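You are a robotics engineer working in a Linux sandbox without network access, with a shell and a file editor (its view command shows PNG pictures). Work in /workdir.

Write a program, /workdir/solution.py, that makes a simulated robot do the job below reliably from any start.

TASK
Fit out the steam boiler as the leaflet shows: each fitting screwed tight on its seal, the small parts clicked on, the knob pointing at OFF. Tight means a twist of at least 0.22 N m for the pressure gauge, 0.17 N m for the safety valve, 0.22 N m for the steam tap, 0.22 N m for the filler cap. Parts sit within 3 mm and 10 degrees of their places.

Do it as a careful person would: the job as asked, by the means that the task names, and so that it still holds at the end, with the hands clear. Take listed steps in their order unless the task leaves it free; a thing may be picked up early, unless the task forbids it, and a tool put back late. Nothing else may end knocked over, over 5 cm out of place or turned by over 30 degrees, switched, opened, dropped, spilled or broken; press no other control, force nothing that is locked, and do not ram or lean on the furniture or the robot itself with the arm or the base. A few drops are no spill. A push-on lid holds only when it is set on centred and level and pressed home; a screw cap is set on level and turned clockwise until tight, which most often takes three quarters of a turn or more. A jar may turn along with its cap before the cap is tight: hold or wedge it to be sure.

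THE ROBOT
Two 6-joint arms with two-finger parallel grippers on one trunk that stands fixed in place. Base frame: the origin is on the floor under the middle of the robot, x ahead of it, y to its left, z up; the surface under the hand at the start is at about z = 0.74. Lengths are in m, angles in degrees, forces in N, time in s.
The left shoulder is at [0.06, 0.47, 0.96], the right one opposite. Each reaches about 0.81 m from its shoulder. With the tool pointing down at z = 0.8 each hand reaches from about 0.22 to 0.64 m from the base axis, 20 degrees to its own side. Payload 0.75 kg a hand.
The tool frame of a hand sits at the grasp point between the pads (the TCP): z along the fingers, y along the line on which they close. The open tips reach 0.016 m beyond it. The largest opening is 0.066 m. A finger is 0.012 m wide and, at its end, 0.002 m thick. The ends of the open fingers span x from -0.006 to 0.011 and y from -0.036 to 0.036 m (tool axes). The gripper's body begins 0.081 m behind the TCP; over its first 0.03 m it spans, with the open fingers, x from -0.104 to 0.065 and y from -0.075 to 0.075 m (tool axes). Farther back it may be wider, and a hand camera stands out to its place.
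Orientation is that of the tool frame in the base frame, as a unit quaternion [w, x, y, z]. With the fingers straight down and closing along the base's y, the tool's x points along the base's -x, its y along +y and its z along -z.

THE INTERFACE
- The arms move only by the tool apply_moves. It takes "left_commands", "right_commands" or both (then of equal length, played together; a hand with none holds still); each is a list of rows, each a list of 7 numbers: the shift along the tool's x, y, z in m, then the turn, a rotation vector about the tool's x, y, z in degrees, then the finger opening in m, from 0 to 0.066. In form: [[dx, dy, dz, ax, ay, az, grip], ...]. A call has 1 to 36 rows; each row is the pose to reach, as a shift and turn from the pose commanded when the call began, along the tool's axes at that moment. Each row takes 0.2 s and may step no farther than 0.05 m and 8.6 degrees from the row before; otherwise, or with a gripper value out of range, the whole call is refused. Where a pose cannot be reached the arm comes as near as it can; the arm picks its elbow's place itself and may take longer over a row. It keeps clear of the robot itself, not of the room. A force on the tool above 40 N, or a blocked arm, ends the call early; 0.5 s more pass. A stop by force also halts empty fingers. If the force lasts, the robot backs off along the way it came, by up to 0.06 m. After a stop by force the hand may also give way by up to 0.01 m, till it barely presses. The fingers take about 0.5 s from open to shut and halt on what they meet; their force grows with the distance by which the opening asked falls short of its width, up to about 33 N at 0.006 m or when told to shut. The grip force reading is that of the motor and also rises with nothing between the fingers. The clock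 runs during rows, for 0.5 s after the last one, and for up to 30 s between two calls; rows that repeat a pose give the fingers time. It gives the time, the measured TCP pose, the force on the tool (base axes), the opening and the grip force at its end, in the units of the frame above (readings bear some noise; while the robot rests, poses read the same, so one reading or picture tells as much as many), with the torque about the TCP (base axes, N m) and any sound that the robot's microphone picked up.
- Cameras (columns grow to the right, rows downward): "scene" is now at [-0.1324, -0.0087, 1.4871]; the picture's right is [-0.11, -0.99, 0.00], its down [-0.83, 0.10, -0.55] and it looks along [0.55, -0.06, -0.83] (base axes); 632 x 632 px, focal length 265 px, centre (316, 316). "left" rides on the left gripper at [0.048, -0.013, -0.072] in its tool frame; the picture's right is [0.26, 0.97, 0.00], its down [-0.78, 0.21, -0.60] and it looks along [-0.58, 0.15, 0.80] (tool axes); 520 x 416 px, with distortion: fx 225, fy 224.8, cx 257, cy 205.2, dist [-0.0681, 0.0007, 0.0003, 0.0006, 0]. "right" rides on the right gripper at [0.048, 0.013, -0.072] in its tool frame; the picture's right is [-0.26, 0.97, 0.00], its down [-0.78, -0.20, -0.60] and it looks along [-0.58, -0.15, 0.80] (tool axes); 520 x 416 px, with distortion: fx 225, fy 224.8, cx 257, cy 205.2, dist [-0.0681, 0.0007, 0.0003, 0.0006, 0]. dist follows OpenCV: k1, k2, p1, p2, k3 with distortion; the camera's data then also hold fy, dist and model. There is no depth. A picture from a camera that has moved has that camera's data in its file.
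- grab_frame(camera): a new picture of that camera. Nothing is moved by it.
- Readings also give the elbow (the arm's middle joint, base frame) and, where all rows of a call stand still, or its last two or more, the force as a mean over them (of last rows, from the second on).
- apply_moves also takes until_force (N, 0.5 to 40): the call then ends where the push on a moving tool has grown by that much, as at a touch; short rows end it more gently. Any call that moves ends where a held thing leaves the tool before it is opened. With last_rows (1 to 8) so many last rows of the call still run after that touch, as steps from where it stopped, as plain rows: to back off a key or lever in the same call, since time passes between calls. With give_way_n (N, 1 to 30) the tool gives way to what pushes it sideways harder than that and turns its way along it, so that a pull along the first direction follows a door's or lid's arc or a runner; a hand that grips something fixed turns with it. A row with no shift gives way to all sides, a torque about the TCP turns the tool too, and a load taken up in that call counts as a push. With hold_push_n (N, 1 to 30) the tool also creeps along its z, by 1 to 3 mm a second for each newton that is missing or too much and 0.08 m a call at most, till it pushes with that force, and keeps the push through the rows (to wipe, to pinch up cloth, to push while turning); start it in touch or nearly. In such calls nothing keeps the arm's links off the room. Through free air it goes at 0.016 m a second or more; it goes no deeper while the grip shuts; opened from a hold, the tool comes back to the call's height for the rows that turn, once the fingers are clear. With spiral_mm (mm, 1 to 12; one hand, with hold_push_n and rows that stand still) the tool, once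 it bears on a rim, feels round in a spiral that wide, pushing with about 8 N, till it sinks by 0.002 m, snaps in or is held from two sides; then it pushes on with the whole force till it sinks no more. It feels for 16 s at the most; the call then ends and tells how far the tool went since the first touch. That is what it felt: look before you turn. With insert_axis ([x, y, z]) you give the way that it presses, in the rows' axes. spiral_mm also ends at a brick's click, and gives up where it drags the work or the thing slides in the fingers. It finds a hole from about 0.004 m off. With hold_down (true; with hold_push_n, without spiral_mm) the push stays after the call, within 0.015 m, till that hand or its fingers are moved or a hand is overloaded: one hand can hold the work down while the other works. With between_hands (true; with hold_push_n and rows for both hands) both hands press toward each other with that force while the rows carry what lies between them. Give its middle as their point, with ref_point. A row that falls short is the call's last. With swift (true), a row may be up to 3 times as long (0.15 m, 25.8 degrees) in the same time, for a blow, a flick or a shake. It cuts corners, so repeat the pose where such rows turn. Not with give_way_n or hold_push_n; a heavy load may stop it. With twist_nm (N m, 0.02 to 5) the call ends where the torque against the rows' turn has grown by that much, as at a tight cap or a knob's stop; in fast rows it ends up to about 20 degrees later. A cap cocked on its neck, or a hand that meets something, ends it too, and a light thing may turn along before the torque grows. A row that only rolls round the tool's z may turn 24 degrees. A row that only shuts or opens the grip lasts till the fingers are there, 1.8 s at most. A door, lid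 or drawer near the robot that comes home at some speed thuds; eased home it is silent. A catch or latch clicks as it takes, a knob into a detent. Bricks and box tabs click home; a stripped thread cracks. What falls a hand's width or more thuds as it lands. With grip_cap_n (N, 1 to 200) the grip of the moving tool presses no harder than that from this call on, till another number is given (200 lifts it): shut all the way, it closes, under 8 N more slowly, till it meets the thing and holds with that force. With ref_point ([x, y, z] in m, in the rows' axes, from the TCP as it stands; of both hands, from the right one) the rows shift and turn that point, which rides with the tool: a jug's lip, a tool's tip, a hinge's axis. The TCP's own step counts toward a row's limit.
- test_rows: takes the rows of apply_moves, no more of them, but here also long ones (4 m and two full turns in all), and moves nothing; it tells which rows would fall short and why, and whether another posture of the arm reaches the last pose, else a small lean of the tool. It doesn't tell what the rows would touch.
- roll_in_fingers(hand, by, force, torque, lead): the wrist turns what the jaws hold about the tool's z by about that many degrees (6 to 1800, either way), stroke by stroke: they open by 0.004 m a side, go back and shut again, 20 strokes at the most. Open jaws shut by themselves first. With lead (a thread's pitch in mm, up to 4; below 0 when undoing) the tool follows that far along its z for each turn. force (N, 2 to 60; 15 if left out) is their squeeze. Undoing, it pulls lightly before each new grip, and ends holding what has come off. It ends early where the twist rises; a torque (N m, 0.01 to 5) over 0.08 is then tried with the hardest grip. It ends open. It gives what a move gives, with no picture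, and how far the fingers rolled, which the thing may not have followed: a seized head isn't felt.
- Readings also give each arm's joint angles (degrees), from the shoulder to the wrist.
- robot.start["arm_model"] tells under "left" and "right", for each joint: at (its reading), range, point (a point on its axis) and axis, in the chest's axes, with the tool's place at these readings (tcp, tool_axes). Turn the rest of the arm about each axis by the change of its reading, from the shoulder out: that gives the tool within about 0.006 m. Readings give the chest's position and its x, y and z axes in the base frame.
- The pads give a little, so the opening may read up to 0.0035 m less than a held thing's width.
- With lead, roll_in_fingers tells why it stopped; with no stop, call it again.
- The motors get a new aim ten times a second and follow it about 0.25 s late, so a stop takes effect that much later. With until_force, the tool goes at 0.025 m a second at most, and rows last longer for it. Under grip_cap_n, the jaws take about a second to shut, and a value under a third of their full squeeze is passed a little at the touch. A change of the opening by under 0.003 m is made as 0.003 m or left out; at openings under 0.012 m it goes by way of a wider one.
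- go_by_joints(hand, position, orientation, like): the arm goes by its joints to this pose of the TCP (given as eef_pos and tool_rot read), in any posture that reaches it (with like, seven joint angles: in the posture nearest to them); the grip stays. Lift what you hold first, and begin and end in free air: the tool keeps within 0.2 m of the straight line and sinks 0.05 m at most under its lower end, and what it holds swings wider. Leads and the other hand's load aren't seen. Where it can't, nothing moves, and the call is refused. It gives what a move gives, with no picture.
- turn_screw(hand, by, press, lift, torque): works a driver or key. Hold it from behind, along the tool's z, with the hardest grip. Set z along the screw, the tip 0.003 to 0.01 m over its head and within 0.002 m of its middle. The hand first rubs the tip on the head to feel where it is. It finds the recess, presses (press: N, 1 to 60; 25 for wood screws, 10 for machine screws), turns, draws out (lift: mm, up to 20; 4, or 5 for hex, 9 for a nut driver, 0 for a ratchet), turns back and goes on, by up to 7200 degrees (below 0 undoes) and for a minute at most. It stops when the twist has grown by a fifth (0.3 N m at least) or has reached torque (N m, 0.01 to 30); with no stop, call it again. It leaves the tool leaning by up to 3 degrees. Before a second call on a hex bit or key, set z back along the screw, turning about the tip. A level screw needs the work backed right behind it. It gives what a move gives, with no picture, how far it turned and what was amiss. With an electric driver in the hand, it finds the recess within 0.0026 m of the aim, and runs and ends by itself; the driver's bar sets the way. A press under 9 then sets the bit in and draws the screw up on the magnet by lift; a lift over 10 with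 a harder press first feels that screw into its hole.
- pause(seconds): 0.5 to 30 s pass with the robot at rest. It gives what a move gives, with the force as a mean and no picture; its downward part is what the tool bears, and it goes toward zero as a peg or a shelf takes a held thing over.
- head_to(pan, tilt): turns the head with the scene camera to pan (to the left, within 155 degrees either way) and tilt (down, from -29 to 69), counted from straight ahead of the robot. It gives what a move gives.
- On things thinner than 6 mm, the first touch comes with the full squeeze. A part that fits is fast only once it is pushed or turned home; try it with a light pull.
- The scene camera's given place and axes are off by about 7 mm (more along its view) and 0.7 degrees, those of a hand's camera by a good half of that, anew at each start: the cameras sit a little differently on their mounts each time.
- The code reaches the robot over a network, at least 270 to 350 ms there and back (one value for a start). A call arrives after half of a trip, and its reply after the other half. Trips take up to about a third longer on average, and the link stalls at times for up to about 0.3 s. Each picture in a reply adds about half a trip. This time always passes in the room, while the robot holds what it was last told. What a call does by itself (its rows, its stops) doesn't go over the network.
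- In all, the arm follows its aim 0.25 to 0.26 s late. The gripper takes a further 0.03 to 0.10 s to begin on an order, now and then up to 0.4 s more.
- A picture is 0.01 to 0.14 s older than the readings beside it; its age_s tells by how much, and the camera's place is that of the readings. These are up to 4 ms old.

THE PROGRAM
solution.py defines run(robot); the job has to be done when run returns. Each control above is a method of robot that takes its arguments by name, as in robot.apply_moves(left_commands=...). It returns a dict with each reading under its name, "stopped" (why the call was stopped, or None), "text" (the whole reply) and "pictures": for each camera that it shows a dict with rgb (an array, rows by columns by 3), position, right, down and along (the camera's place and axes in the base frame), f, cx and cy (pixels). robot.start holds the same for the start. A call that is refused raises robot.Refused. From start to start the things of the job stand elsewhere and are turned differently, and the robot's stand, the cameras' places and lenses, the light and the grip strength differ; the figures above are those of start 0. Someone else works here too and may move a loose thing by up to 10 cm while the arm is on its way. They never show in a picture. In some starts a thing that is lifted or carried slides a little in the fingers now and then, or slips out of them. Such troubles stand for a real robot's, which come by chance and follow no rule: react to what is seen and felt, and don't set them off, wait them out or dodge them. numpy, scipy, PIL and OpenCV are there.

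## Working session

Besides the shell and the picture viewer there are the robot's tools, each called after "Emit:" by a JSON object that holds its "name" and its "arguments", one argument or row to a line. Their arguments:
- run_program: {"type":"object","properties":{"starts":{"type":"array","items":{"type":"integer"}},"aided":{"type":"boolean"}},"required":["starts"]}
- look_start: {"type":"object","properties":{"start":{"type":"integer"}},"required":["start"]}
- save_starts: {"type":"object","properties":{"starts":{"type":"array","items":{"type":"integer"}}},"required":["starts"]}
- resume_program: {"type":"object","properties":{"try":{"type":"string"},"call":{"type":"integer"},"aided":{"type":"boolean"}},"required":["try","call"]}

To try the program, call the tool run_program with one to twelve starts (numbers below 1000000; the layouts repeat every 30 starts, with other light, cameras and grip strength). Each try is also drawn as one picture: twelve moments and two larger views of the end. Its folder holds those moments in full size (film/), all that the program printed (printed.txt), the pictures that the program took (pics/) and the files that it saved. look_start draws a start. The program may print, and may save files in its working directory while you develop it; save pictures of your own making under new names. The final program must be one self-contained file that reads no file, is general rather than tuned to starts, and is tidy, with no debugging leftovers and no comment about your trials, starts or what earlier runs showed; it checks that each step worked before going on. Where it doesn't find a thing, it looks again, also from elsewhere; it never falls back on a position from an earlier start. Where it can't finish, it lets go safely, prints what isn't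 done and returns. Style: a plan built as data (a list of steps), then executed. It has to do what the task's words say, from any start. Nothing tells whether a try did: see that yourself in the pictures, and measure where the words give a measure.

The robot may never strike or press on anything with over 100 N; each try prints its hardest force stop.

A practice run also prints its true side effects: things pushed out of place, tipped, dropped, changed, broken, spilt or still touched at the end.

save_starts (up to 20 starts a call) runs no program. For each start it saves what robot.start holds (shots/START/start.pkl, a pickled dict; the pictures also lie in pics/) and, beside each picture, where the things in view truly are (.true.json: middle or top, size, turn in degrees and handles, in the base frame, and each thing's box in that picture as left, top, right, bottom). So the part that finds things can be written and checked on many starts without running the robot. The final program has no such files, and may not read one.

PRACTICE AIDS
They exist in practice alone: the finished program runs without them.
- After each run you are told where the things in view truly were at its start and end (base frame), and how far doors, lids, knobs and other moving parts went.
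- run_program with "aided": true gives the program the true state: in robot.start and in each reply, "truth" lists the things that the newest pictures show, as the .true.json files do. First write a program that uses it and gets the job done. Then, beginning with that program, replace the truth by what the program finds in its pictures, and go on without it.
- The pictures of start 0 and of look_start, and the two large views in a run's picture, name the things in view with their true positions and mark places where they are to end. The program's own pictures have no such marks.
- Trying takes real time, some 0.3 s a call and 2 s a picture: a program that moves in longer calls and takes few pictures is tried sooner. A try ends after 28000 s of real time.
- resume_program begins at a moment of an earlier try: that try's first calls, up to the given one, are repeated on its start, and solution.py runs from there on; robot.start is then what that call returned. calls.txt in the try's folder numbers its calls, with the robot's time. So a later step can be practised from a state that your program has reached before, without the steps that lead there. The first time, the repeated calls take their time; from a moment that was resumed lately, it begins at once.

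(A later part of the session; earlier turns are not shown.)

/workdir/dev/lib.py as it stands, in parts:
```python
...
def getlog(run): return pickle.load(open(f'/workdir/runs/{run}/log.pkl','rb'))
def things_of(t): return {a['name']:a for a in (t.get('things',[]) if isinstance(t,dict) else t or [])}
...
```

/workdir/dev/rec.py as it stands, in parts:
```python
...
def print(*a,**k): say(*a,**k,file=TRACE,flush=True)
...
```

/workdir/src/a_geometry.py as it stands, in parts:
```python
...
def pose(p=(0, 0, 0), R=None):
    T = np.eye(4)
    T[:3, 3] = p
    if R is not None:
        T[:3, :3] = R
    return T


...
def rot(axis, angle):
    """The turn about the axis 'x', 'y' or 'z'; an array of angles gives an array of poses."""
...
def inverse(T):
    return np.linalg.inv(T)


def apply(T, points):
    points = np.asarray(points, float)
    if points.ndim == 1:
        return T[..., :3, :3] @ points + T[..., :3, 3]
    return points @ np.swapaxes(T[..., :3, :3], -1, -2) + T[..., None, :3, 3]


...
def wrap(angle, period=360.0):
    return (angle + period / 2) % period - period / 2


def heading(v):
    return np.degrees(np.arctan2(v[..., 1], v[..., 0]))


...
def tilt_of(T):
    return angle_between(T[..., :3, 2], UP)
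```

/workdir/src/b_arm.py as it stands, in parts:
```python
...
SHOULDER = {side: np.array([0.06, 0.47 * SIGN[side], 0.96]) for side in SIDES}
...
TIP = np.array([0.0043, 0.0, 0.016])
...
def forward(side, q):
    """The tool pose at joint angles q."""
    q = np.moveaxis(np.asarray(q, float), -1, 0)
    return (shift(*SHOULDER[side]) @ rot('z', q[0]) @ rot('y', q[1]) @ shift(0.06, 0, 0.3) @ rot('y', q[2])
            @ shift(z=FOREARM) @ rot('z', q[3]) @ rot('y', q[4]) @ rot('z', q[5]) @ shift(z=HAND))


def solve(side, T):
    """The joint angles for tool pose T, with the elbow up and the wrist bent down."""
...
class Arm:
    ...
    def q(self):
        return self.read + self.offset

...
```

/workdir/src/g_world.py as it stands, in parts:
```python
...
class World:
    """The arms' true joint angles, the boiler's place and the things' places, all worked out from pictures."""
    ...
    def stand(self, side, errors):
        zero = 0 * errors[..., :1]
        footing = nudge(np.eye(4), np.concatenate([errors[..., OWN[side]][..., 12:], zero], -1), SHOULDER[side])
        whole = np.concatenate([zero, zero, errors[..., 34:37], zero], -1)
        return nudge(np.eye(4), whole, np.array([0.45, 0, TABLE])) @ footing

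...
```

```bash
cd /workdir/dev && python3 br.py 079; grep -h -A1 "^ pry" ../runs/079_start6[014]/trace.txt | grep -v '^--' | cut -c1-150
```

```text
#60
 black seal: c52 pry766/18 c77 l1@17 <something is in the way of the left ha> c95 l0@17 H S868/20 P25.7 S868/16 P26.1 S868/16 P0.2 S847/0
 green seal: c225 pry767/14 <no hand can get at > c263 pry767/17 c288 l1@40 <the fingers missed > c310 l1@16 <something is in the way of the left ha> c330 l1@16 H S858/17 P1.6 S847/0
 red seal: c403 l0@30 <is not where it was> c415 l1@10 <the arm cannot reach that far> c428 l0@30 H S863/1 P11.4 S858/18 P7.1 S854/19 P0.7 S847/0
 blue seal: c568 l0@11 H S863/4 P0.1 S847/0
#61
 black seal: c47 pry764/29 c68 l0@29 H S847/0 P0.9 S847/0
 green seal: c142 pry767/16 c166 l1@15 <the fingers missed > c198 l5@48 <is not where it was> c213 l0@39 <something is in the way of the left ha> c234 l0@1 H set742/0 c269 l0@2 H set742/0 c307 l0@0 <the strainer is not where it was>
 red seal: c314 l1@30 H S863/2 P0.6 S847/0
 blue seal: c391 l1@15 H S863/2 P0.6 S847/0
#62
 black seal: c72 pry764/0 c95 pry764/30 c119 l0@35 H S868/6 P8.6 S855/15 P0.3 S847/0
 green seal: c227 pry764/0 c249 pry764/0 c271 pry764/0 c291 pry764/0 <no hand can get at > c325 pry764/0 c347 pry764/0 c373 pry764/0 c396 pry764/0 c428 l0@15 H set748/0 <no hand can get at > c465 pry764/0 c493 pry764/0 c520 pry764/0 c544 pry764/0 <no hand can get at > c580 pry767/17 c601 pry767/23 c626 pry763/54 c653 l5@6 <lies otherwise than it seemed>
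#64
 black seal: c50 pry764/0 c75 pry764/30 c99 l0@28 H S847/0 P0.2 S847/0
 green seal: c192 pry763/58 <no hand can get at > <no hand can get at > <no hand can get at > <no hand can get at >
 red seal: c249 l0@29 H S863/1 P-0.9 S847/0
 blue seal: c353 l0@15 H S863/2 P-0.4 S847/0
#69
 black seal: c50 pry764/29 c75 l0@30 H S872/1 |!! 136 stopped in row 2 (left hand): the force on  P0.8 S847/0
 green seal: c140 pry767/18 c162 pry767/16 c186 pry767/16 c209 l1@13 <the fingers missed > c236 l1@17 |!! 237 stopped in row 3 (left hand): the force on  <the left arm was stopped: stopped in r> c250 l0@4 H set742/0 c283 l1@0 H set742/0 <no hand can get at > c324 l0@43 <something is in the way of the left ha>
 red seal: c341 l1@30 H S863/1 P0.1 S847/0
 blue seal: c420 l0@7 <something is in the way of the left ha> c442 l0@10 <something is in the way of the left ha> c463 l0@12 <something is in the way of the left ha> c482 l1@38 H <does not come into line> set742/0
#79
 black seal: c53 pry764/29 c82 l1@16 H S872/1 P0.5 S847/0
 green seal: c157 pry764/0 c184 pry767/15 c213 l1@23 <the fingers missed > c235 l1@31 <something is in the way of the left ha> c254 l1@31 <something is in the way of the left ha> c273 l1@32 <something is in the way of the left ha>
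 red seal: c288 l0@2 H set742/0 c319 l1@7 <something is in the way of the left ha> c338 l1@16 <is not where it was> c354 l1@5 <something is in the way of the left ha> c375 l1@7 <something is in the way of the left ha>
 blue seal: c389 l1@0 U742/0 <has stayed where it was> c420 l1@8 H S863/3 P0.6 S847/0
 pry black seal c52 [0.488, 0.282, 0.764] y-118.0 t0 [0.473, 0.329, 0.754] y-118.0 t0
  pried c77 (array([491., 268., 764.]), 17) [0.493, 0.268, 0.766] y-118.0 t18 [0.476, 0.319, 0.754] y-117.0 t0
 pry green seal c225 [0.523, 0.334, 0.764] y-117.0 t0 [0.476, 0.319, 0.754] y-118.0 t0
  pried c252 (array([523., 330., 763.]), 0) [0.525, 0.329, 0.767] y-129.0 t14 [0.477, 0.316, 0.754] y-118.0 t0
 pry green seal c263 [0.525, 0.329, 0.767] y-129.0 t14 [0.477, 0.316, 0.754] y-118.0 t0
  pried c288 (array([531., 319., 765.]), 17) [0.533, 0.318, 0.767] y-127.0 t17 [0.483, 0.308, 0.754] y-122.0 t0
 pry black seal c47 [0.584, 0.378, 0.764] y-89.0 t0 [0.548, 0.412, 0.754] y-89.0 t0
  pried c68 (array([603., 380., 762.]), 29) [0.59, 0.388, 0.764] y-86.0 t29 [0.549, 0.415, 0.754] y-88.0 t0
 pry green seal c142 [0.581, 0.453, 0.764] y-87.0 t0 [0.548, 0.417, 0.754] y-87.0 t0
  pried c166 (array([598., 441., 764.]), 16) [0.584, 0.451, 0.767] y-93.0 t16 [0.549, 0.416, 0.754] y-88.0 t0
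 pry black seal c50 [0.609, 0.353, 0.764] y-58.0 t0 [0.56, 0.364, 0.754] y-58.0 t0
  pried c75 (array([604., 352., 763.]), 0) [0.609, 0.35, 0.764] y-62.0 t0 [0.56, 0.362, 0.754] y-58.0 t0
 pry black seal c75 [0.609, 0.35, 0.764] y-62.0 t0 [0.56, 0.362, 0.754] y-58.0 t0
  pried c99 (array([607., 339., 764.]), 30) [0.611, 0.339, 0.764] y-62.0 t30 [0.56, 0.36, 0.754] y-59.0 t0
 pry green seal c192 [0.572, 0.408, 0.764] y-59.0 t0 [0.56, 0.36, 0.754] y-59.0 t0
  pried c215 (array([575., 401., 760.]), 58) [0.58, 0.401, 0.763] y-84.0 t58 [0.561, 0.36, 0.754] y-59.0 t0
```

```bash
cd /workdir/dev && cat lib.py; cat trk.py; cat crop.py; cat mf.py
```

```text
import os;os.environ['OMP_NUM_THREADS']=os.environ['OPENBLAS_NUM_THREADS']='1'
import sys,glob,pickle,json,time
exec(''.join(open(f).read() for f in sorted(glob.glob('/workdir/src/[a-y]_*.py'))))
np.set_printoptions(precision=2,suppress=True,linewidth=200)
def getlog(run): return pickle.load(open(f'/workdir/runs/{run}/log.pkl','rb'))
def things_of(t): return {a['name']:a for a in (t.get('things',[]) if isinstance(t,dict) else t or [])}
class Lazy(dict):
    def __missing__(s,k):
        if k=='rgb': return cv2.imread(s['file'])[:,:,::-1].copy()
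        raise KeyError(k)
def pics(run):
    """(index in log, camera, picture dict, last reading, truth)"""
    LOG=getlog(run);files={c:sorted(glob.glob(f'/workdir/runs/{run}/pics/*_{c}.png'),key=lambda f:int(os.path.basename(f).split('_')[0])) for c in('left','right','scene')};cnt={c:0 for c in files};out=[];last=None
    for i,(n,a,o) in enumerate(LOG):
        if 'left_eef_pos' in o: last=o
        for c,p in o.get('pictures',{}).items():
            f=files[c][cnt[c]];cnt[c]+=1;p=dict(p);p=Lazy(p);p['file']=f;out.append((i,c,p,last,things_of(o.get('truth'))))
    return LOG,out
def overlay(v,outs,scale=3,crop=True,size=256,flip=True):
    im=cv2.resize(v.rgb[:,:,::-1].copy(),None,fx=scale,fy=scale,interpolation=cv2.INTER_CUBIC);U=[]
    for o in outs:
        if not o.count: continue
        uv=v.project(o.points);U.append(uv)
        for p,g in zip(uv,o.weight*(np.abs(o.offset)<0.8)): cv2.circle(im,tuple(np.round(((p+0.5)*scale-0.5)*8).astype(int)),7,(255,255,0) if g>0.25 else (255,0,255),-1,cv2.LINE_AA,3)
    if crop and U:
        U=np.vstack(U);a,b=U.min(0),U.max(0);m=((a+b)/2*scale).astype(int)+900;r=min(int(max((b-a).max(),20)*scale*.62),890);im=cv2.copyMakeBorder(im,900,900,900,900,0)[m[1]-r:m[1]+r,m[0]-r:m[0]+r]
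    if crop: im=cv2.resize(im,(size,size),interpolation=cv2.INTER_AREA)
    return np.ascontiguousarray(im[::-1,::-1] if flip else im)
def sheet(ims,cols,out='/workdir/dev/m.png'):
    ims=list(ims)
    while len(ims)%cols: ims.append(ims[0]*0)
    cv2.imwrite(out,np.vstack([np.hstack(ims[i:i+cols]) for i in range(0,len(ims),cols)]))
def scatter(panels,cols=3,size=(380,260),out='/tmp/m.png'):
    ims=[]
    for title,x,y in panels:
        im=np.full((size[1],size[0],3),255,np.uint8);x,y=np.asarray(x,float),np.asarray(y,float);lo=np.array([x.min(),y.min()]);hi=np.array([x.max(),y.max()])+1e-9
        f=lambda a,b:(int(10+(a-lo[0])/(hi[0]-lo[0])*(size[0]-20)),int(size[1]-10-(b-lo[1])/(hi[1]-lo[1])*(size[1]-35)))
        cv2.line(im,f(lo[0],0),f(hi[0],0),(200,200,200));cv2.line(im,f(0,lo[1]),f(0,hi[1]),(200,200,200))
        for a,b in zip(x,y): cv2.circle(im,f(a,b),2,(160,0,0),-1)
        cv2.putText(im,'%s x[%.2f %.2f] y[%.2f %.2f]'%(title,lo[0],hi[0],lo[1],hi[1]),(3,14),0,.42,(0,0,0),1);cv2.rectangle(im,(0,0),(size[0]-1,size[1]-1),(0,0,0));ims.append(im)
    sheet(ims,cols,out)
"""trk.py RUN NAME: true track of a thing by call"""
exec(open('/workdir/dev/lib.py').read())
L=getlog(sys.argv[1]);c=int(os.environ.get('BASE',0));last=None;lo,hi=(map(int,sys.argv[3:5]) if len(sys.argv)>3 else (0,9999))
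for n,k,o in L:
    c+=not n.startswith('note') and n!='start'
    for nm,a in things_of(o.get('truth')).items():
        if sys.argv[2] in nm:
            s=(a['centre'],a['tilt'],a['yaw'])
            if s!=last and lo<=c<=hi: print(c,n,nm,s,'L',o.get('left_eef_pos'),'R',o.get('right_eef_pos'))
            last=s
"""crop.py RUN NAME call... -> crops round a thing (by my last fit or truth) in the pictures at these calls"""
from lib import *
run,name=sys.argv[1:3];L,P=pics(run);cnt=np.cumsum([not n.startswith('note') and n!='start' for n,_,_ in L]);ims=[]
span=float(os.environ.get('S',.06))
for c in sys.argv[3:]:
    i,cam,p,last,tr=[p for p in P if cnt[p[0]]<=int(c)][-1];v=View(p);g=tr[name]
    if 'box' in g and isinstance(g['box'],dict): b=g['box'].get(cam)
    else: b=g.get('box')
    C=pose(p['position'],np.array([p['right'],p['down'],p['along']]).T);loc=apply(inverse(C),g['centre'])
    m=np.array([(b[0]+b[2])/2,(b[1]+b[3])/2]) if b is not None else v.project(loc)
    k=320/(225*span/norm(loc));im=cv2.warpAffine(v.rgb[:,:,::-1].copy(),np.array([[k,0,160-k*m[0]],[0,k,160-k*m[1]]]),(320,320),flags=cv2.INTER_CUBIC)
    im=np.ascontiguousarray(im[::-1,::-1]);cv2.putText(im,'c%d t%d'%(cnt[i],g['tilt']),(3,14),0,.5,(255,255,255),1);ims.append(im)
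sheet(ims,min(3,len(ims)),'/tmp/m.png')
"""mf.py RUN:CALL[:kind] ... -> the last fit at or before each call, drawn"""
import subprocess,sys,os
src=open('/workdir/dev/fits.py').read().split("if __name__")[0];exec(src)
ims=[];cache={}
for a in sys.argv[1:]:
    run,c=a.split(':')[:2];run=run if '_' in run else os.environ.get('R','069')+'_start'+run
    if run not in cache: cache={run:load_run(run,os.environ.get('CK','survey'))}
    W,L,P,calls=cache[run];base=int(os.environ.get('BASE',0))
    i,f=[(i,f) for i,(n,f,o) in enumerate(L) if n=='note:fit' and f['name'] and calls[i]+base<=int(c)][-1]
    p=[p for p in P if p[0]<i][-1];f=max([g for n,g,o in L[p[0]:i+1] if n=='note:fit' and g['name']==f['name']],key=lambda g:g['merit']);th=W.things[f['name']];t=p[4].get(TN(f['name']),{})
    print(len(ims),a,'c%d'%(calls[i]+base),f['kind'],f['name'],'%.2f/%.2f'%(f['agree'],f['merit']),(apply(f['T'],th.shape.centre)*1e3).round(),'t%.0f'%angle_between(f['T'][:3,2],UP),'|',t.get('centre'),t.get('tilt'))
    W.adopt(f['errors'],W.doubt);v=view_at(W,p);o=Outline(v,th.shape,inverse(W.camera(v))@f['T'],W.hand_bodies(v),2)
    uv=v.project(apply(inverse(W.camera(v))@f['T'],th.shape.corners));lo,hi=uv.min(0),uv.max(0);m=(lo+hi)/2;k=125/(max((hi-lo).max(),30)*.9)
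    im=cv2.warpAffine(v.rgb[:,:,::-1].copy(),np.array([[k,0,125-k*m[0]],[0,k,125-k*m[1]]]),(250,250),flags=cv2.INTER_CUBIC)
    if o.count:
        for q,g in zip(v.project(o.points),o.weight*(np.abs(o.offset)<.8)): cv2.circle(im,tuple(((q-m)*k+125).round().astype(int)),1,(255,255,0) if g>.25 else (255,0,255),-1)
    im=np.ascontiguousarray(im[::-1,::-1]);cv2.putText(im,'%d %s %.2f'%(len(ims),f['kind'],f['merit']),(3,14),0,.5,(255,255,255),1);ims.append(im)
sheet(ims,min(4,len(ims)),'/tmp/m.png')
```

```bash
cd /workdir/dev && cat > pr.py <<'EOF'
"""pr.py RUN:call ... -> fingertip path of a pry"""
from lib import *
for a in sys.argv[1:]:
    run,c0=a.split(':');run=os.environ.get('R','079')+'_start'+run;c0=int(c0);L=getlog(run);cnt=np.cumsum([not n.startswith('note') and n!='start' for n,_,_ in L])
    fits=[(i,k) for i,(n,k,o) in enumerate(L) if n=='note:fit' and cnt[i]>c0]
    pi=[i for i,(n,k,o) in enumerate(L) if n=='grab_frame' and cnt[i]>c0]
    f=[k for i,k in fits if i<pi[2]][-1];W=World.__new__(World);err=f['errors'];name=f['name'];R={'black':25.8,'green':15.05,'red':13.35,'blue':11.75}[name.split()[0]]
    fr=None;print(a,name,'merit %.2f'%f['merit'],'z %.1f'%(f['T'][2,3]*1e3))
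    for i in range(pi[1],pi[2]):
        n,k,o=L[i]
        if 'left_eef_pos' not in o or n=='grab_frame': continue
        w,x,y,z=o['left_tool_rot'];q=solve('left',pose(o['left_eef_pos'],Rotation.from_quat([x,y,z,w]).as_matrix()))+err[:6];T=W.stand('left',err)@forward('left',q)
        tips=apply(T,np.array([TIP+[0,s*o['left_gripper_width']/2,0] for s in(1,-1)]));tip=tips[tips[:,2].argmin()]
        t=things_of(o['truth'])
        if fr is None: fr=pose(f['T'][:3,3])@rot('z',heading(-T[:3,2])-90);b0=np.array(t.get('seal board',t[name])['centre']);r0=np.array(t[name]['centre']);print('  q',q.round(),'az',round(wrap(heading(-T[:3,2])-heading(tip-SHOULDER['left']))))
        p=apply(inverse(fr),tip)*1e3
        print('  c%d r%.1f x%.1f z%.1f roll%.0f'%(cnt[i],p[1]-R,p[0],p[2],180-tilt_of(T)),'ring',((t[name]['centre']-r0)@fr[:3,:3]*1e3).round(),t[name]['tilt'],'board',((t['seal board']['centre']-b0)@fr[:3,:3]*1e3).round()[:2] if 'seal board' in t else '')
EOF
python3 pr.py 60:52 60:225 62:227 64:50 64:192 69:140
```

```text
60:52 black seal merit 0.55 z 760.5
  q [  -5.   31.  116.  -76.   43. -139.] az 129
  c59 r3.4 x-1.6 z8.8 roll45 ring [0. 0. 0.] 0 board [0. 0.]
  c60 r3.7 x-2.9 z2.0 roll45 ring [0. 0. 0.] 0 board [0. 0.]
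  c61 r3.6 x-1.7 z-1.8 roll45 ring [0. 0. 0.] 0 board [0. 0.]
  c62 r3.7 x-1.3 z-3.7 roll45 ring [0. 0. 0.] 0 board [0. 0.]
  c63 r2.4 x1.1 z-2.9 roll45 ring [0. 0. 0.] 0 board [0. 0.]
  c64 r1.1 x2.5 z-2.8 roll46 ring [0. 0. 0.] 0 board [0. 0.]
  c65 r-0.7 x2.6 z-3.7 roll46 ring [0. 0. 0.] 0 board [0. 0.]
  c66 r-1.6 x1.7 z-3.8 roll47 ring [-0. -1.  0.] 0 board [-0. -1.]
  c67 r-3.1 x-0.5 z-2.4 roll47 ring [-1. -3.  0.] 0 board [ 0. -2.]
  c68 r-3.5 x0.1 z-2.4 roll47 ring [ 0. -3.  0.] 0 board [ 0. -3.]
  c69 r-4.0 x0.2 z-3.1 roll47 ring [ 0. -3.  0.] 0 board [ 0. -3.]
  c70 r-3.9 x0.4 z-0.4 roll47 ring [-0. -4.  1.] 2 board [ 0. -3.]
  c71 r-3.5 x-0.7 z2.3 roll47 ring [-0. -4.  1.] 4 board [ 0. -3.]
  c72 r-4.3 x0.4 z5.7 roll47 ring [ 0. -5.  3.] 8 board [ 0. -3.]
  c73 r-3.7 x-0.6 z8.1 roll47 ring [-1. -5.  3.] 10 board [ 0. -3.]
  c74 r-4.5 x-0.2 z10.4 roll47 ring [ 0. -6.  4.] 13 board [ 0. -3.]
  c75 r-13.3 x-0.4 z13.5 roll48 ring [  1. -15.   2.] 18 board [ 0. -9.]
  c76 r-15.3 x-1.1 z54.1 roll47 ring [  1. -15.   2.] 18 board [ -0. -10.]
60:225 green seal merit 0.81 z 760.7
  q [  -1.   32.  115.  -83.   37. -141.] az 137
  c232 r4.2 x-0.3 z7.9 roll45 ring [0. 0. 0.] 0 board [0. 0.]
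  c233 r3.4 x0.1 z4.6 roll45 ring [0. 0. 0.] 0 board [0. 0.]
  c234 r3.4 x-0.6 z1.3 roll45 ring [0. 0. 0.] 0 board [0. 0.]
  c235 r2.7 x0.5 z0.1 roll45 ring [0. 0. 0.] 0 board [0. 0.]
  c236 r4.8 x-0.3 z-3.1 roll45 ring [0. 0. 0.] 0 board [0. 0.]
  c237 r3.4 x0.5 z-3.9 roll45 ring [0. 0. 0.] 0 board [0. 0.]
  c238 r1.3 x1.9 z-1.9 roll46 ring [0. 0. 0.] 0 board [0. 0.]
  c239 r0.4 x-0.5 z-4.5 roll46 ring [0. 0. 0.] 0 board [0. 0.]
  c240 r-1.0 x0.1 z-3.2 roll47 ring [0. 0. 0.] 0 board [0. 0.]
  c241 r-3.1 x0.0 z-3.0 roll48 ring [-1. -1.  0.] 0 board [-1. -1.]
  c242 r-4.3 x0.7 z-3.9 roll48 ring [-0. -2.  0.] 0 board [-0. -2.]
  c243 r-3.6 x-1.1 z-4.7 roll48 ring [-0. -2.  0.] 0 board [-0. -2.]
  c244 r-4.3 x-0.0 z-3.8 roll48 ring [-0. -2.  0.] 0 board [-0. -2.]
  c245 r-4.4 x0.4 z-1.3 roll48 ring [-0. -2.  0.] 0 board [-0. -2.]
  c246 r-4.7 x0.7 z1.5 roll48 ring [ 0. -4.  1.] 6 board [-0. -2.]
  c247 r-3.8 x0.5 z4.7 roll47 ring [ 0. -4.  2.] 10 board [-0. -2.]
  c248 r-4.1 x0.7 z8.1 roll48 ring [-0. -4.  3.] 15 board [-0. -2.]
  c249 r-5.3 x-0.0 z11.4 roll48 ring [-0. -4.  3.] 15 board [-0. -2.]
  c250 r-16.3 x-2.7 z14.7 roll48 ring [-1. -5.  3.] 14 board [-1. -3.]
  c251 r-17.6 x-2.2 z54.7 roll48 ring [-1. -5.  3.] 14 board [-1. -3.]
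62:227 green seal merit 0.93 z 762.3
  q [  1.  41.  94. -70.  37.  19.] az 138
  c232 r4.8 x-0.8 z6.6 roll45 ring [0. 0. 0.] 0 board [0. 0.]
  c233 r4.0 x-1.2 z3.2 roll45 ring [0. 0. 0.] 0 board [0. 0.]
  c234 r5.0 x-2.5 z-1.4 roll44 ring [0. 0. 0.] 0 board [0. 0.]
  c235 r4.8 x-2.3 z-4.5 roll45 ring [0. 0. 0.] 0 board [0. 0.]
  c236 r3.0 x-0.6 z-3.8 roll45 ring [0. 0. 0.] 0 board [0. 0.]
  c237 r2.0 x0.3 z-5.1 roll46 ring [0. 0. 0.] 0 board [0. 0.]
  c238 r-0.2 x1.3 z-3.2 roll46 ring [0. 0. 0.] 0 board [0. 0.]
  c239 r-1.8 x1.1 z-3.4 roll47 ring [0. 0. 0.] 0 board [0. 0.]
  c240 r-2.6 x-0.3 z-5.4 roll47 ring [0. 0. 0.] 0 board [0. 0.]
  c241 r-3.7 x-0.4 z-4.6 roll48 ring [-1. -1.  0.] 0 board [0. 0.]
  c242 r-4.9 x0.0 z-0.9 roll48 ring [ 1. -2.  0.] 2 board [ 0. -1.]
  c243 r-3.9 x-0.2 z2.7 roll48 ring [ 0. -3.  1.] 7 board [ 0. -1.]
  c244 r-3.0 x-0.9 z5.1 roll47 ring [ 0. -3.  2.] 10 board [ 0. -1.]
  c245 r-2.7 x-0.9 z7.3 roll47 ring [ 0. -3.  0.] 0 board [ 0. -1.]
  c246 r-3.6 x-0.1 z11.2 roll47 ring [ 0. -3.  0.] 0 board [ 0. -1.]
  c247 r-18.5 x0.7 z15.7 roll48 ring [ 0. -3.  0.] 0 board [ 0. -1.]
  c248 r-20.0 x-0.6 z53.8 roll48 ring [ 0. -3.  0.] 0 board [ 0. -1.]
64:50 black seal merit 0.62 z 760.4
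  q [  6.  56.  63. -48.  72.  23.] az 102
  c56 r4.7 x1.3 z9.5 roll45 ring [0. 0. 0.] 0 board [0. 0.]
  c57 r4.5 x0.9 z2.6 roll45 ring [0. 0. 0.] 0 board [0. 0.]
  c58 r4.4 x0.4 z-0.9 roll45 ring [0. 0. 0.] 0 board [0. 0.]
  c59 r4.4 x0.6 z-2.6 roll45 ring [0. 0. 0.] 0 board [0. 0.]
  c60 r4.4 x0.0 z-3.9 roll45 ring [0. 0. 0.] 0 board [0. 0.]
  c61 r4.1 x1.4 z-3.1 roll45 ring [0. 0. 0.] 0 board [0. 0.]
  c62 r1.5 x1.5 z-3.3 roll46 ring [0. 0. 0.] 0 board [0. 0.]
  c63 r-0.3 x0.8 z-4.3 roll47 ring [0. 0. 0.] 0 board [0. 0.]
  c64 r-2.0 x1.4 z-3.2 roll47 ring [0. 0. 0.] 0 board [0. 0.]
  c65 r-3.5 x1.0 z-2.6 roll47 ring [-0. -1.  0.] 0 board [-0. -1.]
  c66 r-3.7 x0.0 z-3.5 roll47 ring [-0. -1.  0.] 0 board [-0. -1.]
  c67 r-3.8 x-0.4 z-0.7 roll48 ring [-0. -2.  0.] 1 board [-0. -1.]
  c68 r-4.5 x-2.2 z0.1 roll48 ring [-1. -3.  1.] 2 board [-0. -2.]
  c69 r-4.3 x-0.3 z4.7 roll48 ring [-0. -3.  3.] 7 board [-0. -2.]
  c70 r-4.3 x-0.0 z6.0 roll48 ring [-0. -3.  3.] 8 board [-0. -2.]
  c71 r-3.5 x-0.5 z7.3 roll47 ring [-0. -3.  3.] 9 board [-0. -2.]
  c72 r-3.5 x0.5 z11.1 roll47 ring [-0. -4.  5.] 13 board [-0. -2.]
  c73 r-14.6 x-2.4 z13.1 roll47 ring [-0. -3.  0.] 0 board [-0. -2.]
  c74 r-15.4 x-5.2 z50.3 roll48 ring [-0. -3.  0.] 0 board [-0. -2.]
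64:192 green seal merit 1.04 z 761.4
  q [ 10.  39.  99. -66.  46.  29.] az 126
  c197 r4.9 x-2.1 z6.5 roll45 ring [0. 0. 0.] 0 board [0. 0.]
  c198 r4.3 x-0.6 z2.9 roll45 ring [0. 0. 0.] 0 board [0. 0.]
  c199 r4.5 x-0.9 z-0.6 roll45 ring [0. 0. 0.] 0 board [0. 0.]
  c200 r3.7 x2.4 z-0.2 roll45 ring [0. 0. 0.] 0 board [0. 0.]
  c201 r4.0 x1.4 z-3.6 roll45 ring [0. 0. 0.] 0 board [0. 0.]
  c202 r4.5 x0.1 z-4.4 roll45 ring [0. 0. 0.] 0 board [0. 0.]
  c203 r3.2 x-0.5 z-3.2 roll45 ring [0. 0. 0.] 0 board [0. 0.]
  c204 r0.8 x0.4 z-3.4 roll46 ring [0. 0. 0.] 0 board [0. 0.]
  c205 r0.5 x-0.1 z-3.1 roll46 ring [0. 0. 0.] 0 board [0. 0.]
  c206 r-1.5 x0.2 z-2.4 roll47 ring [0. 0. 0.] 0 board [0. 0.]
  c207 r-3.4 x-0.3 z-4.1 roll47 ring [0. 0. 0.] 0 board [0. 0.]
  c208 r-3.4 x-1.6 z-3.4 roll47 ring [0. 0. 0.] 0 board [0. 0.]
  c209 r-3.5 x-0.3 z-0.1 roll48 ring [ 0. -1.  1.] 5 board [ 1. -1.]
  c210 r-4.1 x1.3 z4.4 roll48 ring [ 1. -2.  2.] 14 board [ 1. -1.]
  c211 r-2.6 x-0.7 z7.0 roll47 ring [ 1. -3.  3.] 16 board [ 1. -1.]
  c212 r-3.0 x-1.2 z9.2 roll47 ring [ 1. -3.  3.] 20 board [ 1. -1.]
  c213 r-18.1 x-0.6 z15.5 roll47 ring [  4. -11.  -1.] 65 board [ 1. -1.]
  c214 r-20.0 x0.3 z55.6 roll47 ring [  3. -10.  -1.] 58 board [ 1. -1.]
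69:140 green seal merit 0.98 z 760.9
  q [  8.  42.  93. -68.  37.  19.] az 138
  c146 r5.8 x0.0 z7.8 roll44 ring [0. 0. 0.] 0 board [0. 0.]
  c147 r6.2 x-1.0 z2.6 roll44 ring [0. 0. 0.] 0 board [0. 0.]
  c148 r5.6 x-0.4 z-0.8 roll44 ring [0. 0. 0.] 0 board [0. 0.]
  c149 r4.4 x-0.0 z-3.1 roll44 ring [0. 0. 0.] 0 board [0. 0.]
  c150 r2.2 x0.6 z-4.5 roll45 ring [0. 0. 0.] 0 board [0. 0.]
  c151 r-0.4 x1.8 z-1.8 roll46 ring [0. 0. 0.] 0 board [0. 0.]
  c152 r-2.1 x1.0 z-3.2 roll46 ring [0. 0. 0.] 0 board [0. 0.]
  c153 r-4.1 x1.9 z-2.9 roll47 ring [ 0. -1.  0.] 0 board [ 0. -1.]
  c154 r-4.4 x0.0 z-3.1 roll47 ring [ 0. -1.  0.] 0 board [ 0. -1.]
  c155 r-3.3 x-0.2 z-1.5 roll47 ring [ 0. -1.  0.] 0 board [ 0. -1.]
  c156 r-3.9 x-0.2 z0.5 roll47 ring [ 0. -1.  0.] 3 board [ 0. -1.]
  c157 r-4.7 x0.4 z3.9 roll47 ring [ 0. -3.  2.] 10 board [ 0. -1.]
  c158 r-5.2 x0.6 z8.3 roll47 ring [ 0. -3.  3.] 20 board [ 0. -1.]
  c159 r-3.6 x-1.2 z10.1 roll47 ring [ 1. -4.  3.] 17 board [ 0. -1.]
  c160 r-17.8 x-1.5 z16.1 roll47 ring [ 0. -6.  3.] 18 board [ 1. -4.]
  c161 r-18.9 x-2.7 z53.8 roll47 ring [ 0. -6.  3.] 18 board [ 1. -4.]
```

```bash
cd /workdir/dev && grep -A14 "== blue" ../runs/079_start69/trace.txt | cut -c1-170; grep -A14 "== red" ../runs/079_start79/trace.txt | cut -c1-170; R=079 python3 mf.py 69:432 79:330 79:350 79:365 64:215 62:653 62:658 61:198 61:204 60:252 60:408 69:324
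```

```text
== blue seal t779 c417
 take green seal c420 left hold 0 lean 7 [0.615, 0.401, 0.764] y-147.0 t0
blue seal, try 1: something is in the way of the left hand
 take green seal c442 left hold 0 lean 10 [0.617, 0.4, 0.764] y-148.0 t0
blue seal, try 2: something is in the way of the left hand
 take green seal c463 left hold 0 lean 12 [0.62, 0.399, 0.764] y-148.0 t0
blue seal, try 3: something is in the way of the left hand
 take blue seal c482 left hold 1 lean 38 [0.556, 0.423, 0.764] y-113.0 t0
  held c505 w21.8 g0 [0.85, 0.89, 0.89, 0.89] [-1.8 -0.1 -0.7 -0.6 -1.   0.5] [0.556, 0.423, 0.814] y-121.0 t0
   sight c517 [-0.6  0.2  3.6 -0.9  0.2] [0.88, 0.94, 0.94, 0.94] [0.544, 0.157, 0.868] y68.0 t0
  sink c529 n2 [-0.5  0.9 -1.1 -0.4  0.2] w21.1 F8 [0.544, 0.157, 0.863] y69.0 t17 
   sight c530 [ -0.9   0.6  -0.5 -16.1   0.3] [0.58, 0.62, 0.86, 0.55] [0.544, 0.157, 0.863] y69.0 t17
  sink c540 n0 [  0.5   0.1  -0.6 -16.    0.1] w21.1 F4 [0.545, 0.156, 0.862] y69.0 t17 
   sight c541 [  0.4  -0.   -1.7 -16.9   0.5] [0.74, 0.83, 0.87, 0.87] [0.545, 0.156, 0.862] y69.0 t17
  sink c547 n0 [ -0.1  -0.2  -1.  -16.9   0.4] w21.1 F7 [0.545, 0.156, 0.862] y68.0 t17 
== red seal t560 c288
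 take blue seal c288 left hold 0 lean 2 [0.474, 0.395, 0.764] y-91.0 t0
  held c304 w22.8 g9 [0.66, 0.76, 0.76, 0.76] [ 0.4  0.2  2.4 -0.4 -4.3  0.1] [0.474, 0.394, 0.809] y-91.0 t0
  set c315 [364. 275. 742.] t0 [0.359, 0.28, 0.742] y-64.0 t0
 take green seal c319 left hold 1 lean 7 [0.55, 0.393, 0.764] y-80.0 t0
red seal, try 1: something is in the way of the left hand
 take red seal c338 left hold 1 lean 16 [0.475, 0.325, 0.764] y-92.0 t0
red seal, try 2: the red seal is not where it was
 take green seal c354 left hold 1 lean 5 [0.553, 0.393, 0.764] y-81.0 t0
red seal, try 3: something is in the way of the left hand
 take green seal c375 left hold 1 lean 7 [0.556, 0.392, 0.764] y-81.0 t0
red seal, try 4: something is in the way of the left hand
FAILED red seal
== blue seal t760 c389
 take blue seal c389 left hold 1 lean 0 [0.359, 0.28, 0.742] y-64.0 t0
0 69:432 c424 confirm green seal 0.73/0.95 [615. 402. 763.] t4 | [0.615, 0.401, 0.764] 0
1 79:330 c323 confirm green seal 0.66/0.88 [556. 388. 763.] t3 | [0.55, 0.393, 0.764] 0
2 79:350 c342 confirm red seal 0.03/0.26 [480. 319. 768.] t7 | [0.475, 0.325, 0.764] 0
3 79:365 c358 confirm green seal 0.68/0.90 [559. 387. 763.] t1 | [0.553, 0.393, 0.764] 0
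4 64:215 c215 confirm seal board 0.83/1.00 [556. 360. 753.] t1 | [0.561, 0.36, 0.754] 0
5 62:653 c653 confirm seal board 0.60/0.74 [614. 278. 757.] t0 | [0.619, 0.271, 0.754] 0
6 62:658 c655 confirm green seal 0.24/0.32 [647. 316. 780.] t73 | [0.655, 0.309, 0.763] 54
7 61:198 c171 confirm green seal 0.78/0.98 [598. 442. 765.] t15 | [0.584, 0.451, 0.767] 16
8 61:204 c204 confirm blue seal 0.13/-0.01 [523. 440. 773.] t1 | [0.507, 0.448, 0.764] 0
9 60:252 c252 confirm seal board 0.72/0.81 [476. 325. 757.] t0 | [0.477, 0.316, 0.754] 0
10 60:408 c406 confirm red seal 0.07/-0.09 [470. 372. 770.] t0 | [0.431, 0.307, 0.764] 0
11 69:324 c311 confirm red seal 0.61/0.91 [447. 288. 742.] t0 | [0.447, 0.287, 0.742] 0
```

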